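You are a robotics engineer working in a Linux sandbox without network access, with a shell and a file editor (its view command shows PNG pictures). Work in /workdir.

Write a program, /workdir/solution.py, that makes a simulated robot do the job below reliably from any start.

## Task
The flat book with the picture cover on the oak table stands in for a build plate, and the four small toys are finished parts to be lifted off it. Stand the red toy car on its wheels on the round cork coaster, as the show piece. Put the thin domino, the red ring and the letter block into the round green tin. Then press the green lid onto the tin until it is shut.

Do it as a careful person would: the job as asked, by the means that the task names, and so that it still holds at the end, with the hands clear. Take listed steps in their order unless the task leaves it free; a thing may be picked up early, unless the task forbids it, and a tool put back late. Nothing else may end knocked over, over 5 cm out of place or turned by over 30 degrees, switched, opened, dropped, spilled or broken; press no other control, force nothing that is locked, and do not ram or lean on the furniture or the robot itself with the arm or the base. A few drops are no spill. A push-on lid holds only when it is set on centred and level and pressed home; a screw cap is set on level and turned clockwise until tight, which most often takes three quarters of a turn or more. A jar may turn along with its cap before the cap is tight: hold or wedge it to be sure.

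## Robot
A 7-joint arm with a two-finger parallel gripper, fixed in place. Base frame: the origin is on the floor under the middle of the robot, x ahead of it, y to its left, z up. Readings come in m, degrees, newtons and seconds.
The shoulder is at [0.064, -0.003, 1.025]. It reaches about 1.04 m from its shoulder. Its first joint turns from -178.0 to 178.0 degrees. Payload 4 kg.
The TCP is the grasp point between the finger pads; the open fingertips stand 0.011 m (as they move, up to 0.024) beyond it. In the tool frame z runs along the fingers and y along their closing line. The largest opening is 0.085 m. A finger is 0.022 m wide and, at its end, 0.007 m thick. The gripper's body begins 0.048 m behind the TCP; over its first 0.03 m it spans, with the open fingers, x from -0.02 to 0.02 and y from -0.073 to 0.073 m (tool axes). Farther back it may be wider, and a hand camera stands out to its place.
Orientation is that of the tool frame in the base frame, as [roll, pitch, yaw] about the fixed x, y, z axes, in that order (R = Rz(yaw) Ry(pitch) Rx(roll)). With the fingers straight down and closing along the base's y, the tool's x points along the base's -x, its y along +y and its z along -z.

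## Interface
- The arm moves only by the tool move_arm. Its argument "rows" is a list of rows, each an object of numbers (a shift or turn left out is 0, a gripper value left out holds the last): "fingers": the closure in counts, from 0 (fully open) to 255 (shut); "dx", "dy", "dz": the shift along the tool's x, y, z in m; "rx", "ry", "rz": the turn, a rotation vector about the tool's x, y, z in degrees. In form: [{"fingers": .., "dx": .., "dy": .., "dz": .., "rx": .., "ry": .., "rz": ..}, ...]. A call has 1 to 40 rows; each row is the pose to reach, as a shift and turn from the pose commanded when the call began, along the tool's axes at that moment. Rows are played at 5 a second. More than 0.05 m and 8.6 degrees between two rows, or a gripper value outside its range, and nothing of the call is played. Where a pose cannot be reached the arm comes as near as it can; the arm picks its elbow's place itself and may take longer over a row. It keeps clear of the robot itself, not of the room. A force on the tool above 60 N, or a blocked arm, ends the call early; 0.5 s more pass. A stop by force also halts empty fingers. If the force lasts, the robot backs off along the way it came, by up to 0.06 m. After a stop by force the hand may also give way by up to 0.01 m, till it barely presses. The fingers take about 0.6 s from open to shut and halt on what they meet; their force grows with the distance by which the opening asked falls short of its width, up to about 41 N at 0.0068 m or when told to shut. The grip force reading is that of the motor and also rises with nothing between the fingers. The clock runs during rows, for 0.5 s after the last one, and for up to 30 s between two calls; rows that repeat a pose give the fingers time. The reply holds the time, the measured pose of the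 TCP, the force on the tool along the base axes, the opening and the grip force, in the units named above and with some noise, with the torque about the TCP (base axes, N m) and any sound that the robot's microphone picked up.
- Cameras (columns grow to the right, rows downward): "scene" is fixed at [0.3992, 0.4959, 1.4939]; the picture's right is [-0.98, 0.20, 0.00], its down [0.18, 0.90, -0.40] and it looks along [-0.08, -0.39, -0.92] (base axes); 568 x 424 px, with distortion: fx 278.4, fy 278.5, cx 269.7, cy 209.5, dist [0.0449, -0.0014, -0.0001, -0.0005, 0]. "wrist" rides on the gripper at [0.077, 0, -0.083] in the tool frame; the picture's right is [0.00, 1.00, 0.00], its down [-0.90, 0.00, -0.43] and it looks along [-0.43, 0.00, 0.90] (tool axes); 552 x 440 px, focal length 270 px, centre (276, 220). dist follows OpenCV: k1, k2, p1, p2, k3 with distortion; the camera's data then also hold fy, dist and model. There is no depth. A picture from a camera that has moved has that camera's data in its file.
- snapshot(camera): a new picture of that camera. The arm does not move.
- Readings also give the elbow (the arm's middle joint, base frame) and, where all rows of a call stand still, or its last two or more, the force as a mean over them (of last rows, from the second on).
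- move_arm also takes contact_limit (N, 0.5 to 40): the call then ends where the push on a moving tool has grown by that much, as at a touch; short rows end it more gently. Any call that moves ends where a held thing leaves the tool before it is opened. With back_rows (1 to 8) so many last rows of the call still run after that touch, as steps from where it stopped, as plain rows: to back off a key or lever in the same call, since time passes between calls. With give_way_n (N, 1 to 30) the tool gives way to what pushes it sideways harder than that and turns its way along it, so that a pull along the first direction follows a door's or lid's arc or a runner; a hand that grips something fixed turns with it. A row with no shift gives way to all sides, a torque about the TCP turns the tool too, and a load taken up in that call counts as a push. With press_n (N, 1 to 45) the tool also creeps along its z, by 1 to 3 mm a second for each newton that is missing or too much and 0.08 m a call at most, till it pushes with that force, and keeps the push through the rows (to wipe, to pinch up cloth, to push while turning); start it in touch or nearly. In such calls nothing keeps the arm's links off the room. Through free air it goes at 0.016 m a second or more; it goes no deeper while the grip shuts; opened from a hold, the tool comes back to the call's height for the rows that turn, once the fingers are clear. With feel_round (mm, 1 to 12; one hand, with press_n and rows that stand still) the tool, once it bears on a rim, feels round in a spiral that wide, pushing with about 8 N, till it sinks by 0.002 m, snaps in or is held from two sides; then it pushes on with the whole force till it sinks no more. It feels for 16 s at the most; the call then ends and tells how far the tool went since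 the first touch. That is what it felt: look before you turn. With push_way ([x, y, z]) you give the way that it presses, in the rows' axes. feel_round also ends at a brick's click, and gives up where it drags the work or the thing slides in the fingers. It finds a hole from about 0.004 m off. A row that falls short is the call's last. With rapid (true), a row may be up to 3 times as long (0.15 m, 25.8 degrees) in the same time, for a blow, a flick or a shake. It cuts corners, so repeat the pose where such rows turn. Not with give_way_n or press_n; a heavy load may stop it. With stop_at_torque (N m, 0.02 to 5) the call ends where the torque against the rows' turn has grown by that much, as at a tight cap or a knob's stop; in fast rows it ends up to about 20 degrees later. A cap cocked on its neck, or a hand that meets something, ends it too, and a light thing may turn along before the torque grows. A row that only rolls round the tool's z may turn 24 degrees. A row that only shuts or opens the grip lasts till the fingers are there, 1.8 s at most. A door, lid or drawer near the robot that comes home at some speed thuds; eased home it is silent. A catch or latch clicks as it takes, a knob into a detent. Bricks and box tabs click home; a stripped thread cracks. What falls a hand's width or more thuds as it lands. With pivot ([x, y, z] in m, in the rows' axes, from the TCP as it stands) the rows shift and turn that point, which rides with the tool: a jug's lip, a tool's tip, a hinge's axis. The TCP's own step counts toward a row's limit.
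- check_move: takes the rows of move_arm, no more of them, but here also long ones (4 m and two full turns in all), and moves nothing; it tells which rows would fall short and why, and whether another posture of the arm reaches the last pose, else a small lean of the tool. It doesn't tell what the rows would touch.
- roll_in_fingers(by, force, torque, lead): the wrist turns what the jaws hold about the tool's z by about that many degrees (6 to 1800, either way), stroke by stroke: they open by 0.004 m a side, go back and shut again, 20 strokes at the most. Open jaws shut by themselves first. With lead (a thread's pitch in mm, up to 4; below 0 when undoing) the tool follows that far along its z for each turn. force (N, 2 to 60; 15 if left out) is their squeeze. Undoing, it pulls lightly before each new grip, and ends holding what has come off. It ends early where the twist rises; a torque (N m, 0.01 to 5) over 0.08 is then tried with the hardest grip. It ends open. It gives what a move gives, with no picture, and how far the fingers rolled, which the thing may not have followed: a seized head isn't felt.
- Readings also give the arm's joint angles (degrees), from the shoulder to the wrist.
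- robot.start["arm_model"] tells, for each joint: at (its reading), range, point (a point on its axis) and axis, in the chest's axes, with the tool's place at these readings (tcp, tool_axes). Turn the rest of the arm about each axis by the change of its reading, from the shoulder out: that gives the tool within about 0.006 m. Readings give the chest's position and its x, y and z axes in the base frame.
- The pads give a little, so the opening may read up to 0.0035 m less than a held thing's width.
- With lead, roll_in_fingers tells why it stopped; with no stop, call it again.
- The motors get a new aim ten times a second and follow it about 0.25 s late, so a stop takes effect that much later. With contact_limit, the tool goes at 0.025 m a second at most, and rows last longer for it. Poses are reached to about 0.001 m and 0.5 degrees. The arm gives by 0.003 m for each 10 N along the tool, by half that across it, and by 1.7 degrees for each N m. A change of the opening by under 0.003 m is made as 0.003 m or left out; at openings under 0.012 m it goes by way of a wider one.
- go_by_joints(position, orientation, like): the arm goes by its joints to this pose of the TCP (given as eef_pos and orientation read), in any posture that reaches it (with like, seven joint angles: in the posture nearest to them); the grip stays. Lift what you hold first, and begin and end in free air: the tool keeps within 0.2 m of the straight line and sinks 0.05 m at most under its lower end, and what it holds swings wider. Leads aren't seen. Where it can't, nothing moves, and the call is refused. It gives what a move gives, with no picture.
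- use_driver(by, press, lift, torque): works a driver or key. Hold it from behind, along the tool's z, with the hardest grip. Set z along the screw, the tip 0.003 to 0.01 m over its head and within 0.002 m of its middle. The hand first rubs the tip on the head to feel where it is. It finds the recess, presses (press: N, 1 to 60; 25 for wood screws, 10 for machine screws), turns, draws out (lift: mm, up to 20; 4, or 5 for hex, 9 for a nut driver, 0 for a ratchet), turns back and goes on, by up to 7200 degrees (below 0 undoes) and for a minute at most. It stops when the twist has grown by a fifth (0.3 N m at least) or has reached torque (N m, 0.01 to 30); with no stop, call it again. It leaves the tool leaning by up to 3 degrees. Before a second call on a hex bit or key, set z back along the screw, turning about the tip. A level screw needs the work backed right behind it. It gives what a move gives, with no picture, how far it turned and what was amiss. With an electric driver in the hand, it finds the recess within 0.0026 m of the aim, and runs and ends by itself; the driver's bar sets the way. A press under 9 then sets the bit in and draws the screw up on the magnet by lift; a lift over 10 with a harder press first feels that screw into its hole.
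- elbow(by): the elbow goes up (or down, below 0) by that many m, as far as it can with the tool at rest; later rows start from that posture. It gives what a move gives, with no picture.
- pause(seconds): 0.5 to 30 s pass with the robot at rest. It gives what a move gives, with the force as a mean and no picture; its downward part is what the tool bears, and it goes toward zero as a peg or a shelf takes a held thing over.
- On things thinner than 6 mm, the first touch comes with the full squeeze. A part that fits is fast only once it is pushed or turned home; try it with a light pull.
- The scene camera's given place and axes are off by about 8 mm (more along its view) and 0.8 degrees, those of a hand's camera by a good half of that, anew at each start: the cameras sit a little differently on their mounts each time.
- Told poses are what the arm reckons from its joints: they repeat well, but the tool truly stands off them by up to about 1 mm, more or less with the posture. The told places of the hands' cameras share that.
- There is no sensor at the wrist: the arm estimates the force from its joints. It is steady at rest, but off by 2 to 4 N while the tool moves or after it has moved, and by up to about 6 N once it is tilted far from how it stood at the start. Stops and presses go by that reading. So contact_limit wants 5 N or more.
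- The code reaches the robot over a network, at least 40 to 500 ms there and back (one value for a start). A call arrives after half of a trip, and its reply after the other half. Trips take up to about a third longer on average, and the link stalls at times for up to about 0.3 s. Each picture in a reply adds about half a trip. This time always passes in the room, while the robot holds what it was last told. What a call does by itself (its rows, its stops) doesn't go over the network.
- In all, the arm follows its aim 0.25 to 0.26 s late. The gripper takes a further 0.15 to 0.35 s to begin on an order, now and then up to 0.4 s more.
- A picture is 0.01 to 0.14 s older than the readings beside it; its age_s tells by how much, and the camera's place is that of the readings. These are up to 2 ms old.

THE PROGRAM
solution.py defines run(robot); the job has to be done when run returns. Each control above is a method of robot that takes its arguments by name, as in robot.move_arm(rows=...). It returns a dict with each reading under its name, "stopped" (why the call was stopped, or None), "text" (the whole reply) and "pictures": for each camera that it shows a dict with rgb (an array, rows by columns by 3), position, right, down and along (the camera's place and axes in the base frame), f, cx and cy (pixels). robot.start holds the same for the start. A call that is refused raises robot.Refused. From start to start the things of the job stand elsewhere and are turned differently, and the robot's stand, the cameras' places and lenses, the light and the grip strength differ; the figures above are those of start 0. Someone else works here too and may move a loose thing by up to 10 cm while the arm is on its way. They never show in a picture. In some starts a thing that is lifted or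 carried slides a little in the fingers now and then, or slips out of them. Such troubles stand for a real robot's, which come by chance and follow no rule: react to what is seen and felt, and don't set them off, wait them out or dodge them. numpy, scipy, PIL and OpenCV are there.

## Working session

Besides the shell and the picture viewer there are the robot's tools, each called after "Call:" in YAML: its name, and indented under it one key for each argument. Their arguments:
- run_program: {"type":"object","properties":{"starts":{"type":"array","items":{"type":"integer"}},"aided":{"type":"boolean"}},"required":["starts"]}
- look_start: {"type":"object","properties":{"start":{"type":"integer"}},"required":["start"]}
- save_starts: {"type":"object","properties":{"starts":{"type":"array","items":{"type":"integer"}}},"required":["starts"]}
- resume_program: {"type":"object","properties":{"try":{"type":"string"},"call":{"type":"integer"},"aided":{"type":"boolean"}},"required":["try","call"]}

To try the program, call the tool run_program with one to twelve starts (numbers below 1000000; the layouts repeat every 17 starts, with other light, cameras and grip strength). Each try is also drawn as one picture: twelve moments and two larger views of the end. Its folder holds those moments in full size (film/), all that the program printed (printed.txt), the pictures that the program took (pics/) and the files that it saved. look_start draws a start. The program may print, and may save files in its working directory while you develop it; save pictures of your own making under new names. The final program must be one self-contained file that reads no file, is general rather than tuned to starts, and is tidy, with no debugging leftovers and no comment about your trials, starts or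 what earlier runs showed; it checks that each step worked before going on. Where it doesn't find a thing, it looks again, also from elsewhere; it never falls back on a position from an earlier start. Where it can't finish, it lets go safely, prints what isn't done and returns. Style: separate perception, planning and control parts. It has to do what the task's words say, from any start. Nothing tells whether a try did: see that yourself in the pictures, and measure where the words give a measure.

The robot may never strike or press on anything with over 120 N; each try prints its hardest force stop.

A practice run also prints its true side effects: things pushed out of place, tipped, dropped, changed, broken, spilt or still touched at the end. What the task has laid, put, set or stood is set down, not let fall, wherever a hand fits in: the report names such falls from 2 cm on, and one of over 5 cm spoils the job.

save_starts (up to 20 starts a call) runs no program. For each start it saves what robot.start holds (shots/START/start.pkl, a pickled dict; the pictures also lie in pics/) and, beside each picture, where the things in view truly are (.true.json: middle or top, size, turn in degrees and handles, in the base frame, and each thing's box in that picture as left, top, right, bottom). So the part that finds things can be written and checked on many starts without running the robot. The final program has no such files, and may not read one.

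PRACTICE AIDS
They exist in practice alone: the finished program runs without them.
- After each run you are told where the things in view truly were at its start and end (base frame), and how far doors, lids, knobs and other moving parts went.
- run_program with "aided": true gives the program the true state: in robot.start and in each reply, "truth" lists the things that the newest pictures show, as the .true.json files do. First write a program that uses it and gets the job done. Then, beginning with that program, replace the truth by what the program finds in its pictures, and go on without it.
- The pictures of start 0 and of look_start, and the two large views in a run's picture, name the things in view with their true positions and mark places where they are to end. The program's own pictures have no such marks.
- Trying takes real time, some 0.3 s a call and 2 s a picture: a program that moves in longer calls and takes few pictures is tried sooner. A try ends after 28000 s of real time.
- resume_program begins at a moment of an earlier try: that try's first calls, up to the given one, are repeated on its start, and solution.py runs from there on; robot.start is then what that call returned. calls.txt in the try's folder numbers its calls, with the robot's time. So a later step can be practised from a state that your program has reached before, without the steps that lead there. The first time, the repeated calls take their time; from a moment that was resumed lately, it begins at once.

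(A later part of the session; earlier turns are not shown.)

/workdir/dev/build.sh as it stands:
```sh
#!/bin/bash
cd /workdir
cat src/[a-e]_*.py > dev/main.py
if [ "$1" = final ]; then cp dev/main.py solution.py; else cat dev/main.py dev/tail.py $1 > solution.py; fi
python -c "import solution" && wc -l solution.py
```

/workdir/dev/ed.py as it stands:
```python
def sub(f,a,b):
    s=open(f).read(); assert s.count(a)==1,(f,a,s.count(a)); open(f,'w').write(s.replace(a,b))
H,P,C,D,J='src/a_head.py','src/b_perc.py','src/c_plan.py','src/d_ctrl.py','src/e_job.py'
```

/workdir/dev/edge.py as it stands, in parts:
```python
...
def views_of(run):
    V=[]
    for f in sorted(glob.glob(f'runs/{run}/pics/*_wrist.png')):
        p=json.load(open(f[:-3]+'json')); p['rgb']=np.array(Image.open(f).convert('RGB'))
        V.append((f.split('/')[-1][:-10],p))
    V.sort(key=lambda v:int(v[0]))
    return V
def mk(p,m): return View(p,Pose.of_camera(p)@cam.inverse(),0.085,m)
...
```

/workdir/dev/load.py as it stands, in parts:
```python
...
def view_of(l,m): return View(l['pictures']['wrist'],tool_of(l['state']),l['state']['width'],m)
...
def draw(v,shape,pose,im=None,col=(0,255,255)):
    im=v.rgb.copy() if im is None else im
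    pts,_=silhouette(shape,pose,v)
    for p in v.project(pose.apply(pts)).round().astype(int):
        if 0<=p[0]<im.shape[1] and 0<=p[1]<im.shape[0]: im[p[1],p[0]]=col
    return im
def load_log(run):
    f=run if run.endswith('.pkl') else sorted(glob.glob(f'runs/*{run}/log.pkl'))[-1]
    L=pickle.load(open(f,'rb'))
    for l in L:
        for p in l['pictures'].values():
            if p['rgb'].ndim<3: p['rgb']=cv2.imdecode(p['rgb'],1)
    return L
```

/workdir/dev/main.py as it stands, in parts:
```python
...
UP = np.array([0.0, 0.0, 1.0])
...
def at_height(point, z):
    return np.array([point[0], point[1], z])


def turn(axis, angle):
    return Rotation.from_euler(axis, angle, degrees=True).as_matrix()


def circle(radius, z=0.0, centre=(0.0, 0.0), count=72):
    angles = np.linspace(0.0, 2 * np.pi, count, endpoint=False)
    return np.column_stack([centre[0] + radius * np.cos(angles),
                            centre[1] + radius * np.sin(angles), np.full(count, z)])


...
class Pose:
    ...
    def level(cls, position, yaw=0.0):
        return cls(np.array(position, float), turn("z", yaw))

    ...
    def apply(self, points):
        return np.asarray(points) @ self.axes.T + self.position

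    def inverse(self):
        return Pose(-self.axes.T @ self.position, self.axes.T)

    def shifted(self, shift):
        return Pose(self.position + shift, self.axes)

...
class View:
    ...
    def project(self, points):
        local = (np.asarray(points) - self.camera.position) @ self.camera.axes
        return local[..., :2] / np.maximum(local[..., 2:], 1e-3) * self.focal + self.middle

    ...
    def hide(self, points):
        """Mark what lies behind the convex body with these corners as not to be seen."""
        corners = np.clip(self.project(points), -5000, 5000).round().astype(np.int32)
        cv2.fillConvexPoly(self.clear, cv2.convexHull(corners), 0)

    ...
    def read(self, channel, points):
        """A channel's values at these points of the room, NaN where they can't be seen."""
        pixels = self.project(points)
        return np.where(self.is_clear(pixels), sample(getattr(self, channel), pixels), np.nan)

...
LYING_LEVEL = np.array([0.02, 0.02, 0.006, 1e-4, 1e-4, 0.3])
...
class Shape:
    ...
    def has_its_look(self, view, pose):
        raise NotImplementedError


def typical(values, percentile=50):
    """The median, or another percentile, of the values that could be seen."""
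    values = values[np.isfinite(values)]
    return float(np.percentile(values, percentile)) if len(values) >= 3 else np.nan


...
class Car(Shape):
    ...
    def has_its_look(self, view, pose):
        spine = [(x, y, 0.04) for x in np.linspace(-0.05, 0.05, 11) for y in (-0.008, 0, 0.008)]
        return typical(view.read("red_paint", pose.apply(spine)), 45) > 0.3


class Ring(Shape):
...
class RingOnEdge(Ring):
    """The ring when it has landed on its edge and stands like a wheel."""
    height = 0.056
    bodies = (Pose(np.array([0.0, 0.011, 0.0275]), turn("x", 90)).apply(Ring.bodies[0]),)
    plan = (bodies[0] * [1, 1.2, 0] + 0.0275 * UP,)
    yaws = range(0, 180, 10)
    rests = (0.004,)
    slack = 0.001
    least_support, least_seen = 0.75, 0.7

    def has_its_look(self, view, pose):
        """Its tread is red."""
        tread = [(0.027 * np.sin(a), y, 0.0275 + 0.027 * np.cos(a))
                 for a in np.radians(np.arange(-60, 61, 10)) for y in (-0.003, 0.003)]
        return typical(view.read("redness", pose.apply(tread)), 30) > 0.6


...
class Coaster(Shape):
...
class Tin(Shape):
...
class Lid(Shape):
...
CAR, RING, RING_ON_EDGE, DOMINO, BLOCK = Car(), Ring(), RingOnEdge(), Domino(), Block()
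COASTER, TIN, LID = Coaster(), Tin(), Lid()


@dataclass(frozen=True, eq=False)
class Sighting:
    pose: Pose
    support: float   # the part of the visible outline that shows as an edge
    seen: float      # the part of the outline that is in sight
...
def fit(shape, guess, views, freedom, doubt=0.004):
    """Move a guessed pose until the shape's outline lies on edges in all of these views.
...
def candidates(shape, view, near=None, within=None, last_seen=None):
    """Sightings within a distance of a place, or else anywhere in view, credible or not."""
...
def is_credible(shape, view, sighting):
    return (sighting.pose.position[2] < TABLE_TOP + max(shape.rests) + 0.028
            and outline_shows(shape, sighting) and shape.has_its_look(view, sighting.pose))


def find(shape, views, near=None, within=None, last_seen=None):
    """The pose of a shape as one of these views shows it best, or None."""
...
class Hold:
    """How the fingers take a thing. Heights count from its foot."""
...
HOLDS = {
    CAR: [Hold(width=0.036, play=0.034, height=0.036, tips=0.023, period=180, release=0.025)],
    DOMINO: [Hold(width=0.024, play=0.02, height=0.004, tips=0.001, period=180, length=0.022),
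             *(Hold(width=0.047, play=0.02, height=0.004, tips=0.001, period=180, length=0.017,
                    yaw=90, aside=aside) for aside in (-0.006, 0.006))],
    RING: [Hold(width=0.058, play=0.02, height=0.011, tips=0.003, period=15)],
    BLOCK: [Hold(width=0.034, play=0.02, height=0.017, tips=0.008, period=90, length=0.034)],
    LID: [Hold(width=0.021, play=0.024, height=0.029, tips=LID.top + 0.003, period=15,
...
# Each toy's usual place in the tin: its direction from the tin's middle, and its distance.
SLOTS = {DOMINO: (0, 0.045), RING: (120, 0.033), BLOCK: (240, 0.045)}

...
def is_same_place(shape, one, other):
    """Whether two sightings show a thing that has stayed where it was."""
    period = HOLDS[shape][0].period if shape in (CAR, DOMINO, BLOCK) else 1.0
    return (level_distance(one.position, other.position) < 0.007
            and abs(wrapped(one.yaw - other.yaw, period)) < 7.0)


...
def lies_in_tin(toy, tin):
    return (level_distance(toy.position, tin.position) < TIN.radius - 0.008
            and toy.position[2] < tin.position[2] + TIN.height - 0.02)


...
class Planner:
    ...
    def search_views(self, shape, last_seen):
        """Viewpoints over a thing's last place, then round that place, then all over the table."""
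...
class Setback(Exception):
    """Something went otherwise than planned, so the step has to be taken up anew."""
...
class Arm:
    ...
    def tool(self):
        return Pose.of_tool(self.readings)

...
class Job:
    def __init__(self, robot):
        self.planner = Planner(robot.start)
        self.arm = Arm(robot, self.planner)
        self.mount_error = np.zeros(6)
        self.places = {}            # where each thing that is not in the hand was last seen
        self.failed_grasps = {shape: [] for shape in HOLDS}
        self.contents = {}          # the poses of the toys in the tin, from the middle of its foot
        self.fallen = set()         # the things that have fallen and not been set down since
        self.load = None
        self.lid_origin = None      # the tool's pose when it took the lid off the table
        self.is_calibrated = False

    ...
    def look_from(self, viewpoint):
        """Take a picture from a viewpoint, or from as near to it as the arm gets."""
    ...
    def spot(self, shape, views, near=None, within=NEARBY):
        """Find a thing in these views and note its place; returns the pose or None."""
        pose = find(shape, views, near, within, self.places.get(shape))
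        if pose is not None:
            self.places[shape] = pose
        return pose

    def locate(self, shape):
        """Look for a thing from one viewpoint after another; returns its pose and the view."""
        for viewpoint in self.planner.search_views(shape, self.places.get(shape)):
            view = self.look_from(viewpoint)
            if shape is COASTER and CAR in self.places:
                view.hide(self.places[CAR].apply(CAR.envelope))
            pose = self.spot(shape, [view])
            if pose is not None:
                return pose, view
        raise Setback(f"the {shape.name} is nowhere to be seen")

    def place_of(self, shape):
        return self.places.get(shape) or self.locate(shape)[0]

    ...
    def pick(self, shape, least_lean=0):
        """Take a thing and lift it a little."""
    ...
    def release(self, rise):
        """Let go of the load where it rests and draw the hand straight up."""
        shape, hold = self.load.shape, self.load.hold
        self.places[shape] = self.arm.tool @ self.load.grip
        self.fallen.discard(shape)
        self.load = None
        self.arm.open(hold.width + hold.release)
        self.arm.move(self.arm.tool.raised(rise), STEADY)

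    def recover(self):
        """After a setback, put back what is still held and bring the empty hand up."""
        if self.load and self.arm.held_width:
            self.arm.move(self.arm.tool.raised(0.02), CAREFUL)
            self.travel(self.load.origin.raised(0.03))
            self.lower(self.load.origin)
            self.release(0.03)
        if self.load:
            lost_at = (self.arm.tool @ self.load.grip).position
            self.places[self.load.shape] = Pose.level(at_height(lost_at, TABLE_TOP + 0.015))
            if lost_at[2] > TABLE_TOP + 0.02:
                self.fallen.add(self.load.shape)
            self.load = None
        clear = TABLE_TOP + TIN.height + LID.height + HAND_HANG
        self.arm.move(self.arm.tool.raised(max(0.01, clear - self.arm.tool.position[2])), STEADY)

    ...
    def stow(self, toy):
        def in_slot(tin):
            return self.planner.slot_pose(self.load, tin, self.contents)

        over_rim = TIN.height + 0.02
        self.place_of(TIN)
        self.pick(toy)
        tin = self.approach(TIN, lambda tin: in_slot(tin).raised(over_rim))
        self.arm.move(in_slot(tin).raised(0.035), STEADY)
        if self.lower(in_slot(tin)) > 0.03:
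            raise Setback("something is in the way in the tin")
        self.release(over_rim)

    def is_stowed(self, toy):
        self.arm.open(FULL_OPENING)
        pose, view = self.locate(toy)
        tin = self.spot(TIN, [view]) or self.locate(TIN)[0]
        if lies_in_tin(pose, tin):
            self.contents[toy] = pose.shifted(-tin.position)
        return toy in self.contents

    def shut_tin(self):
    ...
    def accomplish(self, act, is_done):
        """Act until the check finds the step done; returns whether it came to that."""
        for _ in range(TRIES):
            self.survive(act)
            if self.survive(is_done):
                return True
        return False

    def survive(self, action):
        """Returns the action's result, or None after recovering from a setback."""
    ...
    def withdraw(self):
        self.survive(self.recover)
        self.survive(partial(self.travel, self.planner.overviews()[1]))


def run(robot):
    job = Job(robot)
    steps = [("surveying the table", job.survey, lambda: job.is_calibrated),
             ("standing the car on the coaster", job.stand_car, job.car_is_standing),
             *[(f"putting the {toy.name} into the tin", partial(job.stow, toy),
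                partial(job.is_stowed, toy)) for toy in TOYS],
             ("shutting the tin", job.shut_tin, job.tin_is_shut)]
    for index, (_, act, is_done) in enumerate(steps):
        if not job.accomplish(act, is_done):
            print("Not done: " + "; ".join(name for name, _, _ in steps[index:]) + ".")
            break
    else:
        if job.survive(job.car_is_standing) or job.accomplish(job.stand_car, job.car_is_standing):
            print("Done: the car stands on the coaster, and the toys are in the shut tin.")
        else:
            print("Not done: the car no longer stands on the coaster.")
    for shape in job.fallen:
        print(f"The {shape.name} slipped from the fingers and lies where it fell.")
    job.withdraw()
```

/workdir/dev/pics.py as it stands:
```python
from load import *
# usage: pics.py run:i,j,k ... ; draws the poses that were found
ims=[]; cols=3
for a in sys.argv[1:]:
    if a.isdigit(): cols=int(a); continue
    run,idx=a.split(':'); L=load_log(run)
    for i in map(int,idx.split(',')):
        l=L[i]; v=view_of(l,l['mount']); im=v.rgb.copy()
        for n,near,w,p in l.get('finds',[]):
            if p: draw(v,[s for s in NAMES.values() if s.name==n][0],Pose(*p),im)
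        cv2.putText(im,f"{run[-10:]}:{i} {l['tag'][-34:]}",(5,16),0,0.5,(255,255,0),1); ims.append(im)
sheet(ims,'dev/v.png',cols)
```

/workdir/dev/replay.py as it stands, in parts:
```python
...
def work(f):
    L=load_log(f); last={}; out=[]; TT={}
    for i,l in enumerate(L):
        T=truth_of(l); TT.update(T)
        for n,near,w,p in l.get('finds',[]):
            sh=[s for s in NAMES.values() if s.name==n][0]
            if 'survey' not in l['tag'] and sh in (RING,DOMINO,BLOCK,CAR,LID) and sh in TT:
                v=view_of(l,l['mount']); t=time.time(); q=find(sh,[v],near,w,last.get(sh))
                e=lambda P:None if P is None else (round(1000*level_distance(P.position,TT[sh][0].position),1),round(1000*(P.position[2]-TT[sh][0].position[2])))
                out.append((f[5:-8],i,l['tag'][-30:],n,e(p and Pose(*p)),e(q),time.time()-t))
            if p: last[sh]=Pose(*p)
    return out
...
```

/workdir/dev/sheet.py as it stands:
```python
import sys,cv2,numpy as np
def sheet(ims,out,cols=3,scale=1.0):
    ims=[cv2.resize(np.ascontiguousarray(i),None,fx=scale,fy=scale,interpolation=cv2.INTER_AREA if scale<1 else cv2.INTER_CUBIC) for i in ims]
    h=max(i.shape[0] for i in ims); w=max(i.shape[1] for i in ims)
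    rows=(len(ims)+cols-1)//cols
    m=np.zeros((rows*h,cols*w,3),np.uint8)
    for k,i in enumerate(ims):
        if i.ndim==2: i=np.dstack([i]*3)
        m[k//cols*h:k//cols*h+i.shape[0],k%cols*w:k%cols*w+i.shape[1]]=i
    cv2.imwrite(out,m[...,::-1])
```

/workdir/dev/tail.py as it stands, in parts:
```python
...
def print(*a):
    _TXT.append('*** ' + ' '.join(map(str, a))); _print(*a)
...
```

View /workdir/dev/v.png

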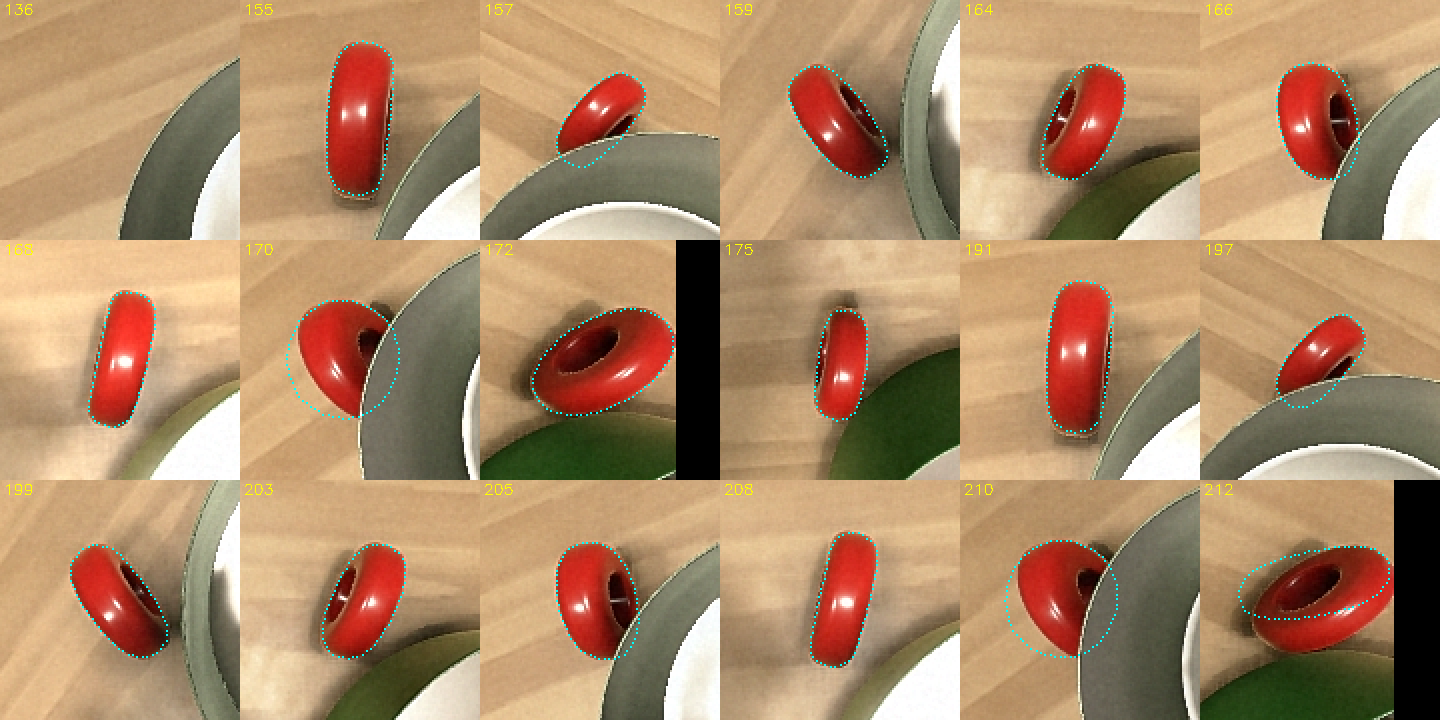

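```bash
cd /workdir && python - <<'E'
import sys
sys.path.insert(0,'dev')
from ed import *
sub(P,'''COASTER, TIN, LID = Coaster(), Tin(), Lid()
''','''COASTER, TIN, LID = Coaster(), Tin(), Lid()


def stances(toy):
    """The ways in which a toy may rest that call for different holds."""
    return (RING, RING_ON_EDGE) if toy is RING else (toy,)
''')
sub(C,'''    BLOCK: [Hold(width=0.034''','''    RING_ON_EDGE: [Hold(width=0.021, play=0.024, height=0.044, tips=0.03, period=180, length=0.02),
                   Hold(width=0.057, play=0.02, height=0.028, tips=0.018, period=180, yaw=90)],
    BLOCK: [Hold(width=0.034''')
sub(C,"SLOTS = {DOMINO: (0, 0.045), RING: (120, 0.033), BLOCK: (240, 0.045)}","SLOTS = {DOMINO: (0, 0.045), RING: (120, 0.033), RING_ON_EDGE: (120, 0.033), BLOCK: (240, 0.045)}")
sub(C,"period = HOLDS[shape][0].period if shape in (CAR, DOMINO, BLOCK) else 1.0","period = HOLDS[shape][0].period if shape in HOLDS and len(shape.yaws) > 1 else 1.0")
sub(J,'''    def locate(self, shape):
        """Look for a thing from one viewpoint after another; returns its pose and the view."""
        for viewpoint in self.planner.search_views(shape, self.places.get(shape)):
            view = self.look_from(viewpoint)
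            if shape is COASTER and CAR in self.places:
                view.hide(self.places[CAR].apply(CAR.envelope))
            pose = self.spot(shape, [view])
            if pose is not None:
                return pose, view
        raise Setback(f"the {shape.name} is nowhere to be seen")
''','''    def last_stance(self, shapes):
        return next((shape for shape in shapes if shape in self.places), shapes[0])

    def search(self, shapes):
        """Look for a thing, in any of these stances, from one viewpoint after another.

        Returns the stance in which it is found, its pose and the view that shows it.
        """
        last = self.last_stance(shapes)
        for viewpoint in self.planner.search_views(last, self.places.get(last)):
            view = self.look_from(viewpoint)
            if last is COASTER and CAR in self.places:
                view.hide(self.places[CAR].apply(CAR.envelope))
            for shape in shapes:
                pose = self.spot(shape, [view])
                if pose is not None:
                    if shape is not last:
                        self.places.pop(last, None)
                    return shape, pose, view
        raise Setback(f"the {last.name} is nowhere to be seen")

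    def locate(self, shape):
        """Search for a thing in one stance; returns its pose and the view."""
        return self.search([shape])[1:]
''')
sub(J,'''        self.place_of(TIN)
        self.pick(toy)
''','''        self.place_of(TIN)
        self.pick(self.last_stance(stances(toy)))
''')
sub(J,'''        pose, view = self.locate(toy)
        tin = self.spot(TIN, [view]) or self.locate(TIN)[0]
        if lies_in_tin(pose, tin):
            self.contents[toy] = pose.shifted(-tin.position)
        return toy in self.contents
''','''        stance, pose, view = self.search(stances(toy))
        tin = self.spot(TIN, [view]) or self.locate(TIN)[0]
        if lies_in_tin(pose, tin):
            self.contents[stance] = pose.shifted(-tin.position)
        return stance in self.contents
''')
sub(J,"self.fallen = set()         # the things that have fallen and not been set down since","self.fallen = set()         # the names of things that fell and were not set down since")
sub(J,"self.fallen.discard(shape)","self.fallen.discard(shape.name)")
sub(J,"self.fallen.add(self.load.shape)","self.fallen.add(self.load.shape.name)")
sub(J,'''    for shape in job.fallen:
        print(f"The {shape.name} slipped''','''    for name in job.fallen:
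        print(f"The {name} slipped''')
E
cat > dev/fp_edge.py <<'E'
from load import *
from multiprocessing import Pool
def work(f):
    L=load_log(f); out=[]; n=0
    for i,l in enumerate(L):
        if not any(k in l['tag'] for k in ('locate','survey','search')): continue
        v=view_of(l,l['mount']); n+=1
        C=[c for c in candidates(RING_ON_EDGE,v) if RING_ON_EDGE.has_its_look(v,c.pose) and c.seen>0.6 and c.support>0.6]
        for c in C: out.append((f[5:-8],i,l['tag'][-30:],c.pose.position.round(3).tolist(),round(c.support,2),round(c.seen,2),bool(is_credible(RING_ON_EDGE,v,c)), find(RING,[v]) is not None))
    return n,out
if __name__=='__main__':
    R=Pool(2).map(work,sorted(glob.glob(f'runs/{sys.argv[1]}/log.pkl')))
    print(sum(r[0] for r in R))
    for r in R:
        for o in r[1]: print(*o)
E
sed -i 's/s.name==n\]\[0\]/s.name==n][0]/' dev/replay.py; time python dev/fp_edge.py '029_*' | tail -40
```

```text
345
029_start52 0 survey>look_from [0.659, -0.431, 0.763] 0.7 1.0 False False
029_start52 0 survey>look_from [0.66, -0.431, 0.762] 0.7 1.0 False False
029_start52 0 survey>look_from [0.659, -0.431, 0.762] 0.67 1.0 False False
029_start54 0 survey>look_from [0.706, -0.367, 0.77] 0.79 1.0 True False
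029_start54 0 survey>look_from [0.706, -0.367, 0.769] 0.83 1.0 True False
029_start54 0 survey>look_from [0.706, -0.367, 0.77] 0.81 1.0 True False
029_start54 5 survey>look_from [0.527, 0.363, 0.763] 0.63 1.0 False True
029_start56 5 survey>look_from [0.571, 0.307, 0.754] 0.63 1.0 False True
029_start56 30 domino>locate:domino>look_from [0.576, 0.311, 0.76] 0.62 1.0 False True
029_start56 31 domino>locate:domino>look_from [0.575, 0.307, 0.762] 0.7 1.0 False True
029_start59 5 survey>look_from [0.527, 0.31, 0.764] 0.64 1.0 False True
029_start62 5 survey>look_from [0.573, 0.311, 0.762] 0.64 1.0 False True
029_start64 0 survey>look_from [0.652, -0.429, 0.763] 0.74 1.0 False False
029_start64 0 survey>look_from [0.651, -0.429, 0.762] 0.74 1.0 False False
029_start64 5 survey>look_from [0.477, 0.312, 0.762] 0.64 1.0 False True
029_start65 5 survey>look_from [0.577, 0.304, 0.765] 0.66 1.0 False True
029_start65 20 domino>locate:domino>look_from [0.574, 0.31, 0.76] 0.66 1.0 False True
029_start65 22 domino>locate:domino>look_from [0.574, 0.31, 0.759] 0.67 1.0 False True
029_start67 41 d:block>locate:block>look_from [0.481, -0.104, 0.764] 0.73 0.61 False True
029_start67 43 e:block>locate:block>look_from [0.481, -0.113, 0.753] 0.65 0.78 False False
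real	0m38.301s
user	1m9.790s
sys	0m2.724s
```

```bash
cd /workdir && cat > dev/hook.py <<'E'

def _run(robot):
    job = Job(robot); job.mount_error = np.array([0.0013,-0.0014,0.002,-0.0038,0.001,-0.0059]); job.is_calibrated = True
    job.places = {CAR: Pose.level([0.526,0.605,0.766],75), COASTER: Pose.level([0.526,0.604,0.76]), TIN: Pose.level([0.47,-0.155,0.76]),
                  BLOCK: Pose.level([0.575,0.19,0.775],90), LID: Pose.level([0.77,0.06,0.76]), DOMINO: Pose.level([0.513,-0.172,0.764],-21),
                  RING: Pose.level(at_height(job.arm.tool.position, 0.775))}
    job.contents = {DOMINO: job.places[DOMINO].shifted(-job.places[TIN].position)}
    print(job.survive(partial(job.is_stowed, RING)))
    for toy in (RING, BLOCK):
        print(toy.name, job.accomplish(partial(job.stow, toy), partial(job.is_stowed, toy)))
    print(job.accomplish(job.shut_tin, job.tin_is_shut)); job.withdraw()
E
dev/build.sh dev/hook.py
```

```text
1625 solution.py
```

```bash
cd /workdir && python - <<'E'
import sys; sys.path.insert(0,'dev')
from load import *
ims=[]
for run,i in (('029_start52',0),('029_start54',0),('029_start64',0),('029_start56',31),('029_start67',41),('029_start67',43)):
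    l=load_log(run)[i]; v=view_of(l,l['mount'])
    c=max((c for c in candidates(RING_ON_EDGE,v) if RING_ON_EDGE.has_its_look(v,c.pose)),key=lambda c:c.support)
    px=v.project([c.pose.position+0.028*UP])[0]
    im=np.pad(draw(v,RING_ON_EDGE,c.pose),((60,60),(60,60),(0,0)))[int(px[1]):int(px[1])+120,int(px[0]):int(px[0])+120]
    ims.append(cv2.resize(im,None,fx=2,fy=2,interpolation=cv2.INTER_NEAREST))
    tread=[(0.027*np.sin(a),y,0.0275+0.027*np.cos(a)) for a in np.radians(np.arange(-60,61,10)) for y in (-0.003,0.003)]
    P=c.pose.apply(tread); print(run,px,[round(typical(v.read(ch,P),q),2) for ch,q in (('redness',30),('redness',50),('blueness',50))], round(typical(v.read('red_light',P))-v.usual_brightness,2))
from edge import views_of,mk
V=dict(views_of('031_start104')); m=np.array([0.0013,-0.0014,0.002,-0.0038,0.001,-0.0059])
for k in ('155','159','164','168','172','175'):
    v=mk(V[k],m); P=Pose.level([0.576,-0.072,0.76],164).apply(tread); print(k,[round(typical(v.read(ch,P),q),2) for ch,q in (('redness',30),('redness',50),('blueness',50))], round(typical(v.read('red_light',P))-v.usual_brightness,2))
sheet(ims,'dev/v.png',6)
E
```

```text
029_start52 [407.5384 108.6107] [0.81, 0.87, -1.31] -0.8
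029_start54 [358.2027  93.8405] [1.01, 1.03, -1.26] -1.01
029_start64 [405.8002 115.0165] [0.75, 0.81, -1.27] -0.83
029_start56 [276.0255  96.1326] [1.0, 1.14, -1.38] 0.3
029_start67 [464.031  287.2508] [1.19, 1.28, -1.47] 0.25
029_start67 [486.0458 286.5931] [1.09, 1.3, -1.49] 0.27
155 [0.96, 1.23, -1.44] 0.24
159 [1.09, 1.28, -1.51] 0.2
164 [1.12, 1.32, -1.57] 0.2
168 [1.12, 1.3, -1.56] 0.19
172 [1.07, 1.24, -1.45] 0.2
175 [1.12, 1.34, -1.6] 0.27
```

View /workdir/dev/v.png

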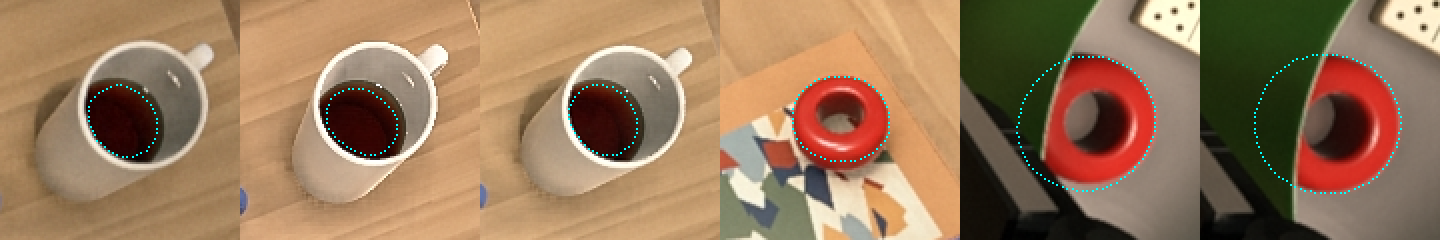

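```bash
cd /workdir && python - <<'E'
import sys
sys.path.insert(0,'dev')
from ed import *
sub(P,'''        """Its tread is red."""
        tread = [(0.027 * np.sin(a), y, 0.0275 + 0.027 * np.cos(a))
                 for a in np.radians(np.arange(-60, 61, 10)) for y in (-0.003, 0.003)]
        return typical(view.read("redness", pose.apply(tread)), 30) > 0.6
''','''        """Its tread is bright red, and seen so nearly edge on that it can't be lying flat."""
        tread = pose.apply([(0.027 * np.sin(a), y, 0.0275 + 0.027 * np.cos(a))
                            for a in np.radians(np.arange(-60, 61, 10)) for y in (-0.003, 0.003)])
        sight = pose.inverse().apply(view.camera.position)
        return (abs(sight[1]) < 0.55 * np.linalg.norm(sight)
                and typical(view.read("redness", tread), 30) > 0.6
                and typical(view.read("red_light", tread)) > view.usual_brightness - 0.4)
''')
E
python dev/fp_edge.py '02[2-9]_*' | tail; python dev/edge.py | grep -c 'True)'; dev/build.sh dev/hook.py
```

```text
028_start61 5 survey>look_from [0.475, 0.314, 0.764] 0.64 1.0 False True
028_start64 5 survey>look_from [0.477, 0.313, 0.761] 0.64 1.0 False True
028_start64 20 domino>locate:domino>look_from [0.478, 0.317, 0.753] 0.65 1.0 False True
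028_start66 5 survey>look_from [0.529, 0.36, 0.76] 0.64 1.0 False True
029_start54 5 survey>look_from [0.527, 0.363, 0.763] 0.63 1.0 False True
029_start56 5 survey>look_from [0.571, 0.307, 0.754] 0.63 1.0 False True
029_start56 30 domino>locate:domino>look_from [0.576, 0.311, 0.76] 0.62 1.0 False True
029_start62 5 survey>look_from [0.573, 0.311, 0.762] 0.64 1.0 False True
029_start64 5 survey>look_from [0.477, 0.312, 0.762] 0.64 1.0 False True
029_start65 20 domino>locate:domino>look_from [0.574, 0.31, 0.76] 0.66 1.0 False True
13
1628 solution.py
```

Call:
resume_program:
  try: "031_start104"
  call: 125
  aided: true

```text
start 104: the program ran to its end; ended at 356 s after 76 calls; force stops 0; side effects: none; picture: runs/033_start104/film.png
truly, at the start (base frame, m): toy car middle [0.48, 0.225, 0.811], turned 90.0 degrees; coaster middle [0.526, 0.604, 0.763], turned -99.0 degrees; red ring middle [0.575, 0.31, 0.786], turned 90.0 degrees; games tin middle [0.47, -0.155, 0.802], turned -29.0 degrees; letter block middle [0.575, 0.19, 0.792], turned 90.0 degrees; domino middle [0.48, 0.335, 0.779], turned 90.0 degrees
truly, at the end (base frame, m): toy car middle [0.526, 0.605, 0.802], turned 75.0 degrees; coaster middle [0.526, 0.604, 0.763], turned -99.0 degrees; games tin middle [0.47, -0.155, 0.802], turned -29.0 degrees; book middle [0.53, 0.26, 0.767], turned 90.0 degrees; lid middle [0.47, -0.155, 0.848], turned 64.0 degrees
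truly, parts that move: rear axle of the toy car turns from 0 (shut) to 360 (open) degrees: -0 at the start, -0 to 9.7 on the way, 9.7 at the end; front axle of the toy car turns from 0 (shut) to 360 (open) degrees: -0 at the start, -0 to 7.6 on the way, 7.6 at the end; right table drawer slides from 0 (shut) to 330 (open) mm: 0 at the start, 0 to 0 on the way, 0 at the end; left table drawer slides from 0 (shut) to 330 (open) mm: 0 at the start, 0 to 0 on the way, 0 at the end
False
red ring True
letter block True
True
```

```bash
cd /workdir && grep -E 'find|fit|PIC|take_hold|lower|release' runs/033_start104/log.txt | cut -c1-190 | head -44; python dev/pics.py 4 033_start104:0,2,3,4,5,6,7,12
```

```text
PIC 0 is_stowed:ring>search>look_from
   find red ring None TRUE [0.576, -0.072, 0.776] 164.0 90 (0.1s)
   find red ring [0.5783, -0.0716, 0.7553] yaw 163.0 tilt 0.0 (0.1s)
   find tin [0.4697, -0.1537, 0.7598] yaw 4.0 tilt 0.0 err [-0.3, 1.3, 0.3] tyaw -29.0 ttilt 0 (0.2s)
PIC 1 stow:ring>pick:ring>measure:ring>locate:ring>search>look_from
   find red ring [0.576, -0.0721, 0.7523] yaw 163.8 tilt 0.0 (0.1s)
PIC 2 stow:ring>pick:ring>measure:ring
   find red ring [0.5754, -0.0723, 0.7571] yaw 164.0 tilt 0.0 (0.1s)
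   fit2 red ring [0.5759, -0.0721, 0.7581] yaw 164.0 tilt 0.0 
 246.3 stow:ring>pick:ring>take_hold:ring>straddle n11 contact_limit=8 p=[0.5762, -0.0721, 0.8164] h=14.1 t=0.1 F=[0.6, -1.2, 1.6] w=0.0548 
 248.1 stow:ring>pick:ring>take_hold:ring>straddle n6 contact_limit=5 p=[0.5763, -0.0721, 0.8114] h=14.1 t=0.1 F=[1.5, -0.3, 2.1] w=0.0548 
PIC 3 stow:ring>pick:ring>take_hold:ring>has_moved:ring
   find red ring None (0.1s)
   find red ring None (0.1s)
 249.8 stow:ring>pick:ring>take_hold:ring n2  p=[0.5764, -0.0722, 0.8117] h=14.1 t=0.2 F=[1.5, -0.5, 2.2] w=0.0216 ['mean force: [1.47, -0.4, 2.14]']
PIC 4 stow:ring>approach:tin
   find tin [0.4687, -0.155, 0.7596] yaw -0.9 tilt 0.0 err [-1.3, 0.0, 0.1] tyaw -29.0 ttilt 0 (0.2s)
 260.0 stow:ring>lower n6 contact_limit=8 p=[0.4637, -0.1226, 0.832] h=-81.0 t=0.1 F=[1.2, -0.8, 1.6] w=0.0216 
 263.9 stow:ring>lower n36 contact_limit=5 p=[0.464, -0.1219, 0.8183] h=-80.5 t=0.1 F=[-0.5, -0.3, 2.8] w=0.0216 ["stopped in row 17: the force on the tool changed by as much as was asked; t
 265.3 stow:ring>release:ring n2  p=[0.4641, -0.1219, 0.8183] h=-80.5 t=0.1 F=[-0.4, -0.4, 2.5] w=0.0324 ['mean force: [-0.42, -0.39, 2.55]']
 267.1 stow:ring>release:ring n6  p=[0.4636, -0.1223, 0.9231] h=-80.5 t=0.1 F=[1.0, -0.5, 2.0] w=0.0324 
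PIC 5 is_stowed:ring>search>look_from
   find red ring None TRUE [0.464, -0.123, 0.78] 100.0 90 (0.1s)
   find red ring None (0.2s)
PIC 6 is_stowed:ring>search:ring>look_from
   find red ring None TRUE [0.464, -0.123, 0.78] 100.0 90 (0.2s)
   find red ring [0.4623, -0.1229, 0.7581] yaw 99.6 tilt 0.0 (0.2s)
   find tin [0.4699, -0.1542, 0.7599] yaw 0.5 tilt 0.0 err [-0.1, 0.8, 0.4] tyaw -29.0 ttilt 0 (0.2s)
PIC 7 stow:block>pick:block>measure:block>locate:block>search>look_from
   find letter block [0.5745, 0.1901, 0.7722] yaw -0.0 tilt 0.0 err [-0.5, 0.1, -2.8] tyaw 90.0 ttilt 0 (0.3s)
PIC 8 stow:block>pick:block>measure:block
   find letter block [0.5742, 0.1901, 0.773] yaw 0.0 tilt 0.0 err [-0.8, 0.1, -2.0] tyaw 90.0 ttilt 0 (0.2s)
   fit2 letter block [0.5745, 0.1901, 0.7736] yaw 0.0 tilt 0.0  err [-0.5, 0.1, -1.4] tyaw 90.0 ttilt 0
 285.4 stow:block>pick:block>take_hold:block>straddle n11 contact_limit=8 p=[0.5743, 0.1903, 0.8082] h=-0.3 t=0.1 F=[-0.4, -0.9, 2.3] w=0.054 
 287.0 stow:block>pick:block>take_hold:block>straddle n5 contact_limit=5 p=[0.5744, 0.1903, 0.8056] h=0.2 t=0.1 F=[1.1, -0.4, 1.7] w=0.054 
PIC 9 stow:block>pick:block>take_hold:block>has_moved:block
   find letter block [0.5743, 0.1899, 0.7739] yaw 0.2 tilt 0.0 err [-0.7, -0.1, -1.1] tyaw 90.0 ttilt 0 (0.0s)
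 289.0 stow:block>pick:block>take_hold:block n2  p=[0.5745, 0.1904, 0.8056] h=0.2 t=0.0 F=[0.3, -1.0, 1.2] w=0.034 ['mean force: [0.37, -0.66, 1.52]']
PIC 10 stow:block>approach:tin
   find tin [0.4704, -0.1544, 0.7597] yaw 13.5 tilt 0.0 err [0.4, 0.6, 0.2] tyaw -29.0 ttilt 0 (0.2s)
 300.2 stow:block>lower n6 contact_limit=8 p=[0.436, -0.1828, 0.8087] h=39.6 t=0.1 F=[0.0, -1.3, 2.1] w=0.034 
 304.9 stow:block>lower n36 contact_limit=5 p=[0.4362, -0.183, 0.7935] h=39.6 t=0.1 F=[1.8, -0.8, 1.8] w=0.034 ["stopped in row 20: the force on the tool changed by as much as was asked; the
 306.2 stow:block>release:block n2  p=[0.4362, -0.183, 0.7935] h=39.6 t=0.1 F=[1.9, -0.8, 1.4] w=0.0456 ['mean force: [1.86, -0.83, 1.51]']
 308.0 stow:block>release:block n6  p=[0.4363, -0.1836, 0.8988] h=39.6 t=0.0 F=[-0.3, 0.3, 1.4] w=0.0456 
```

View /workdir/dev/v.png

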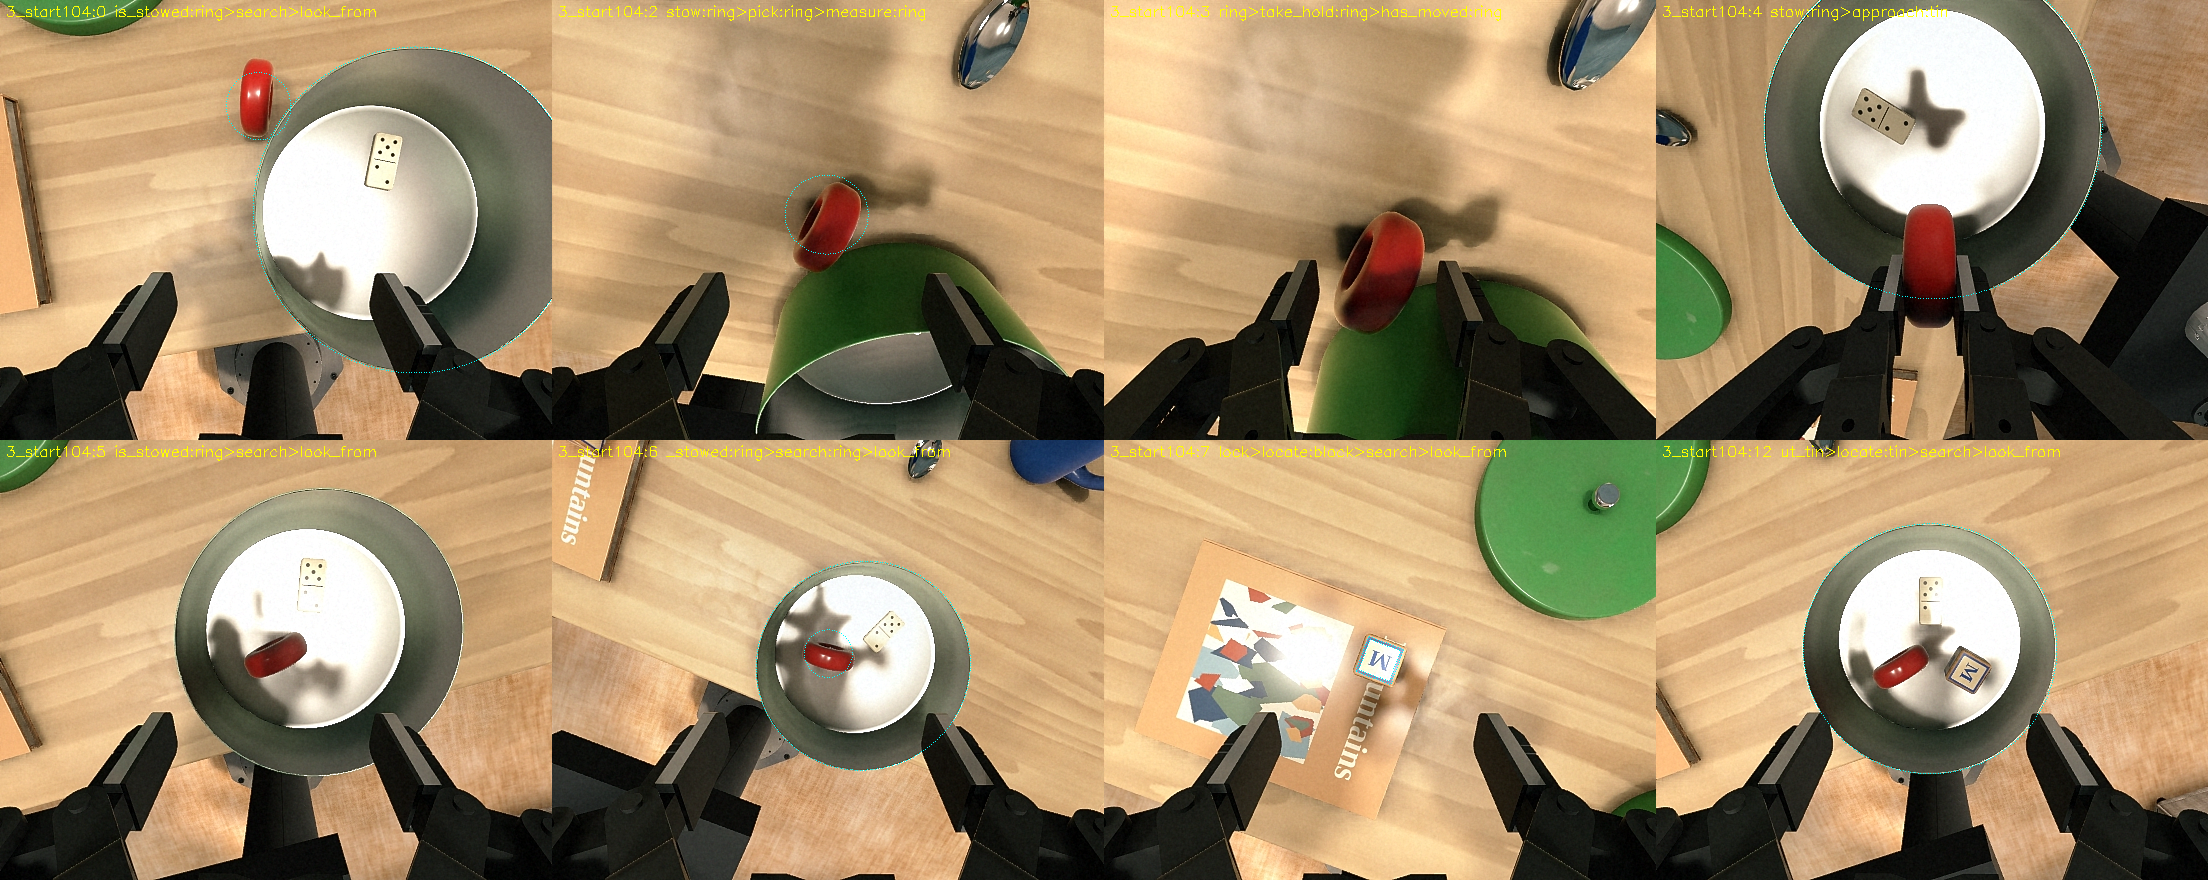

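```bash
cd /workdir && python - <<'E'
import sys; sys.path.insert(0,'dev')
from load import *
L=load_log('033_start104')
for i in (0,1,2,3,5,6,11,12):
    l=L[i]; v=view_of(l,l['mount'])
    c=max(candidates(RING_ON_EDGE,v),key=lambda c:c.support)
    tread=[(0.027*np.sin(a),y,0.0275+0.027*np.cos(a)) for a in np.radians(np.arange(-60,61,10)) for y in (-0.003,0.003)]
    P=c.pose.apply(tread); s=c.pose.inverse().apply(v.camera.position)
    print(i,c.pose.position.round(3),round(c.support,2),round(c.seen,2),round(typical(v.read('redness',P),30),2), round(typical(v.read('red_light',P))-v.usual_brightness,2), round(abs(s[1])/np.linalg.norm(s),2))
E
```

```text
0 [ 0.578 -0.072  0.755] 0.86 1.0 1.0 0.26 0.11
1 [ 0.576 -0.072  0.756] 0.86 1.0 1.01 0.17 0.01
2 [ 0.575 -0.072  0.757] 0.88 1.0 0.95 -0.39 0.19
3 [ 0.565 -0.083  0.735] 0.62 1.0 0.69 -0.94 0.21
5 [ 0.463 -0.122  0.759] 0.65 1.0 0.85 -0.3 0.13
6 [ 0.462 -0.123  0.758] 0.78 1.0 1.09 -0.1 0.15
11 [ 0.464 -0.121  0.759] 0.78 1.0 1.06 0.26 0.15
12 [ 0.462 -0.121  0.758] 0.74 1.0 1.09 -0.1 0.12
```

```bash
cd /workdir && python - <<'E'
import sys; sys.path.insert(0,'dev')
from load import *
from edge import views_of,mk
L=load_log('033_start104')
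V=dict(views_of('031_start104')); m=np.array([0.0013,-0.0014,0.002,-0.0038,0.001,-0.0059])
S=[(view_of(L[i],L[i]['mount']),Pose.level([0.576,-0.072,0.76],164) if i<4 else Pose.level([0.464,-0.123,0.764],100)) for i in (0,1,2,5,6,11,12)]
S+=[(mk(V[k],m),Pose.level([0.576,-0.072,0.76],164)) for k in ('159','164','168','175')]
for R,a,b in ((0.0204,0.008,0.0105),(0.0197,0.008,0.0105),(0.0204,0.007,0.0105),(0.0204,0.007,0.0098),(0.0197,0.008,0.0098),(0.019,0.008,0.0098),(0.021,0.0065,0.0095)):
    body=np.vstack([circle(R+a*np.cos(t),0.011+b*np.sin(t),count=48) for t in np.radians(np.arange(-75,76,15))])
    RingOnEdge.bodies=(Pose(np.array([0.0,0.011,0.0275]),turn('x',90)).apply(body),)
    r=[fit(RING_ON_EDGE,p,[v],LYING_LEVEL) for v,p in S]
    print(R,a,b,[round(s.support,2) for s in r],[round(1000*(s.pose.position[2]-p.position[2])) for s,(v,p) in zip(r,S)])
E
```

```text
0.0204 0.008 0.0105 [0.86, 0.88, 0.88, 0.65, 0.78, 0.78, 0.74, 0.92, 0.95, 1.0, 0.87] [-6, -5, -3, -5, -6, -5, -6, -4, -2, -3, -4]
0.0197 0.008 0.0105 [0.86, 0.89, 0.88, 0.67, 0.78, 0.77, 0.68, 0.92, 0.95, 1.0, 0.89] [-2, -1, 0, -3, -1, 0, -3, 1, 2, 2, 0]
0.0204 0.007 0.0105 [0.85, 0.88, 0.87, 0.69, 0.76, 0.75, 0.67, 0.92, 0.95, 1.0, 0.87] [-1, 0, 2, -3, 0, 2, -2, 2, 4, 4, 2]
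0.0204 0.007 0.0098 [0.89, 0.89, 0.87, 0.68, 0.8, 0.78, 0.8, 0.92, 0.95, 1.0, 0.88] [0, -2, 1, -2, -2, 0, 1, 1, 3, 1, 1]
0.0197 0.008 0.0098 [0.89, 0.89, 0.86, 0.68, 0.8, 0.8, 0.86, 0.93, 0.97, 1.0, 0.9] [-1, -3, 0, -2, -3, -1, 1, 0, 1, 0, 0]
0.019 0.008 0.0098 [0.88, 0.89, 0.88, 0.67, 0.8, 0.77, 0.77, 0.93, 0.95, 1.0, 0.86] [3, 1, 4, 1, 1, 4, 3, 4, 6, 5, 3]
0.021 0.0065 0.0095 [0.88, 0.89, 0.86, 0.62, 0.78, 0.77, 0.95, 0.92, 0.97, 1.0, 0.9] [0, -3, 0, -5, -3, -1, 2, 0, 2, -1, 0]
```

```bash
cd /workdir && python - <<'E'
import sys
sys.path.insert(0,'dev')
from ed import *
sub(P,'''    bodies = (Pose(np.array([0.0, 0.011, 0.0275]), turn("x", 90)).apply(Ring.bodies[0]),)
''','''    bodies = (Pose(np.array([0.0, 0.0107, 0.0275]), turn("x", 90)).apply(0.97 * Ring.bodies[0]),)
''')
sub(P,"least_support, least_seen = 0.75, 0.7","least_support, least_seen = 0.72, 0.7")
sub(P,"view.usual_brightness - 0.4)","view.usual_brightness - 0.6)")
E
python dev/fp_edge.py '02[2-9]_*' | awk 'NR==1 || $(NF-1)=="True"'; dev/build.sh; awk 'length>100' dev/main.py
```

```text
1678
022_start37 11 _standing>locate:car>look_from [0.533, 0.354, 0.753] 0.73 0.75 True True
025_start55 41 d:block>locate:block>look_from [0.407, -0.038, 0.756] 0.72 1.0 True True
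025_start55 69 e:block>locate:block>look_from [0.418, -0.037, 0.76] 0.73 0.75 True True
025_start55 76 e:block>locate:block>look_from [0.413, -0.047, 0.758] 0.75 0.77 True True
025_start55 108 e:block>locate:block>look_from [0.412, -0.047, 0.758] 0.82 0.75 True True
025_start55 124 d:block>locate:block>look_from [0.412, -0.048, 0.759] 0.72 0.77 True True
025_start55 140 e:block>locate:block>look_from [0.412, -0.048, 0.759] 0.77 0.75 True True
025_start55 156 d:block>locate:block>look_from [0.412, -0.047, 0.758] 0.82 0.75 True True
025_start55 172 e:block>locate:block>look_from [0.412, -0.047, 0.758] 0.77 0.75 True True
025_start55 181 d:block>locate:block>look_from [0.419, -0.037, 0.76] 0.77 0.75 True True
025_start55 213 d:block>locate:block>look_from [0.418, -0.037, 0.761] 0.77 0.73 True True
025_start55 220 d:block>locate:block>look_from [0.412, -0.047, 0.757] 0.79 0.76 True True
026_start55 3 e:block>locate:block>look_from [0.413, -0.029, 0.759] 0.95 0.7 True True
1617 solution.py
```

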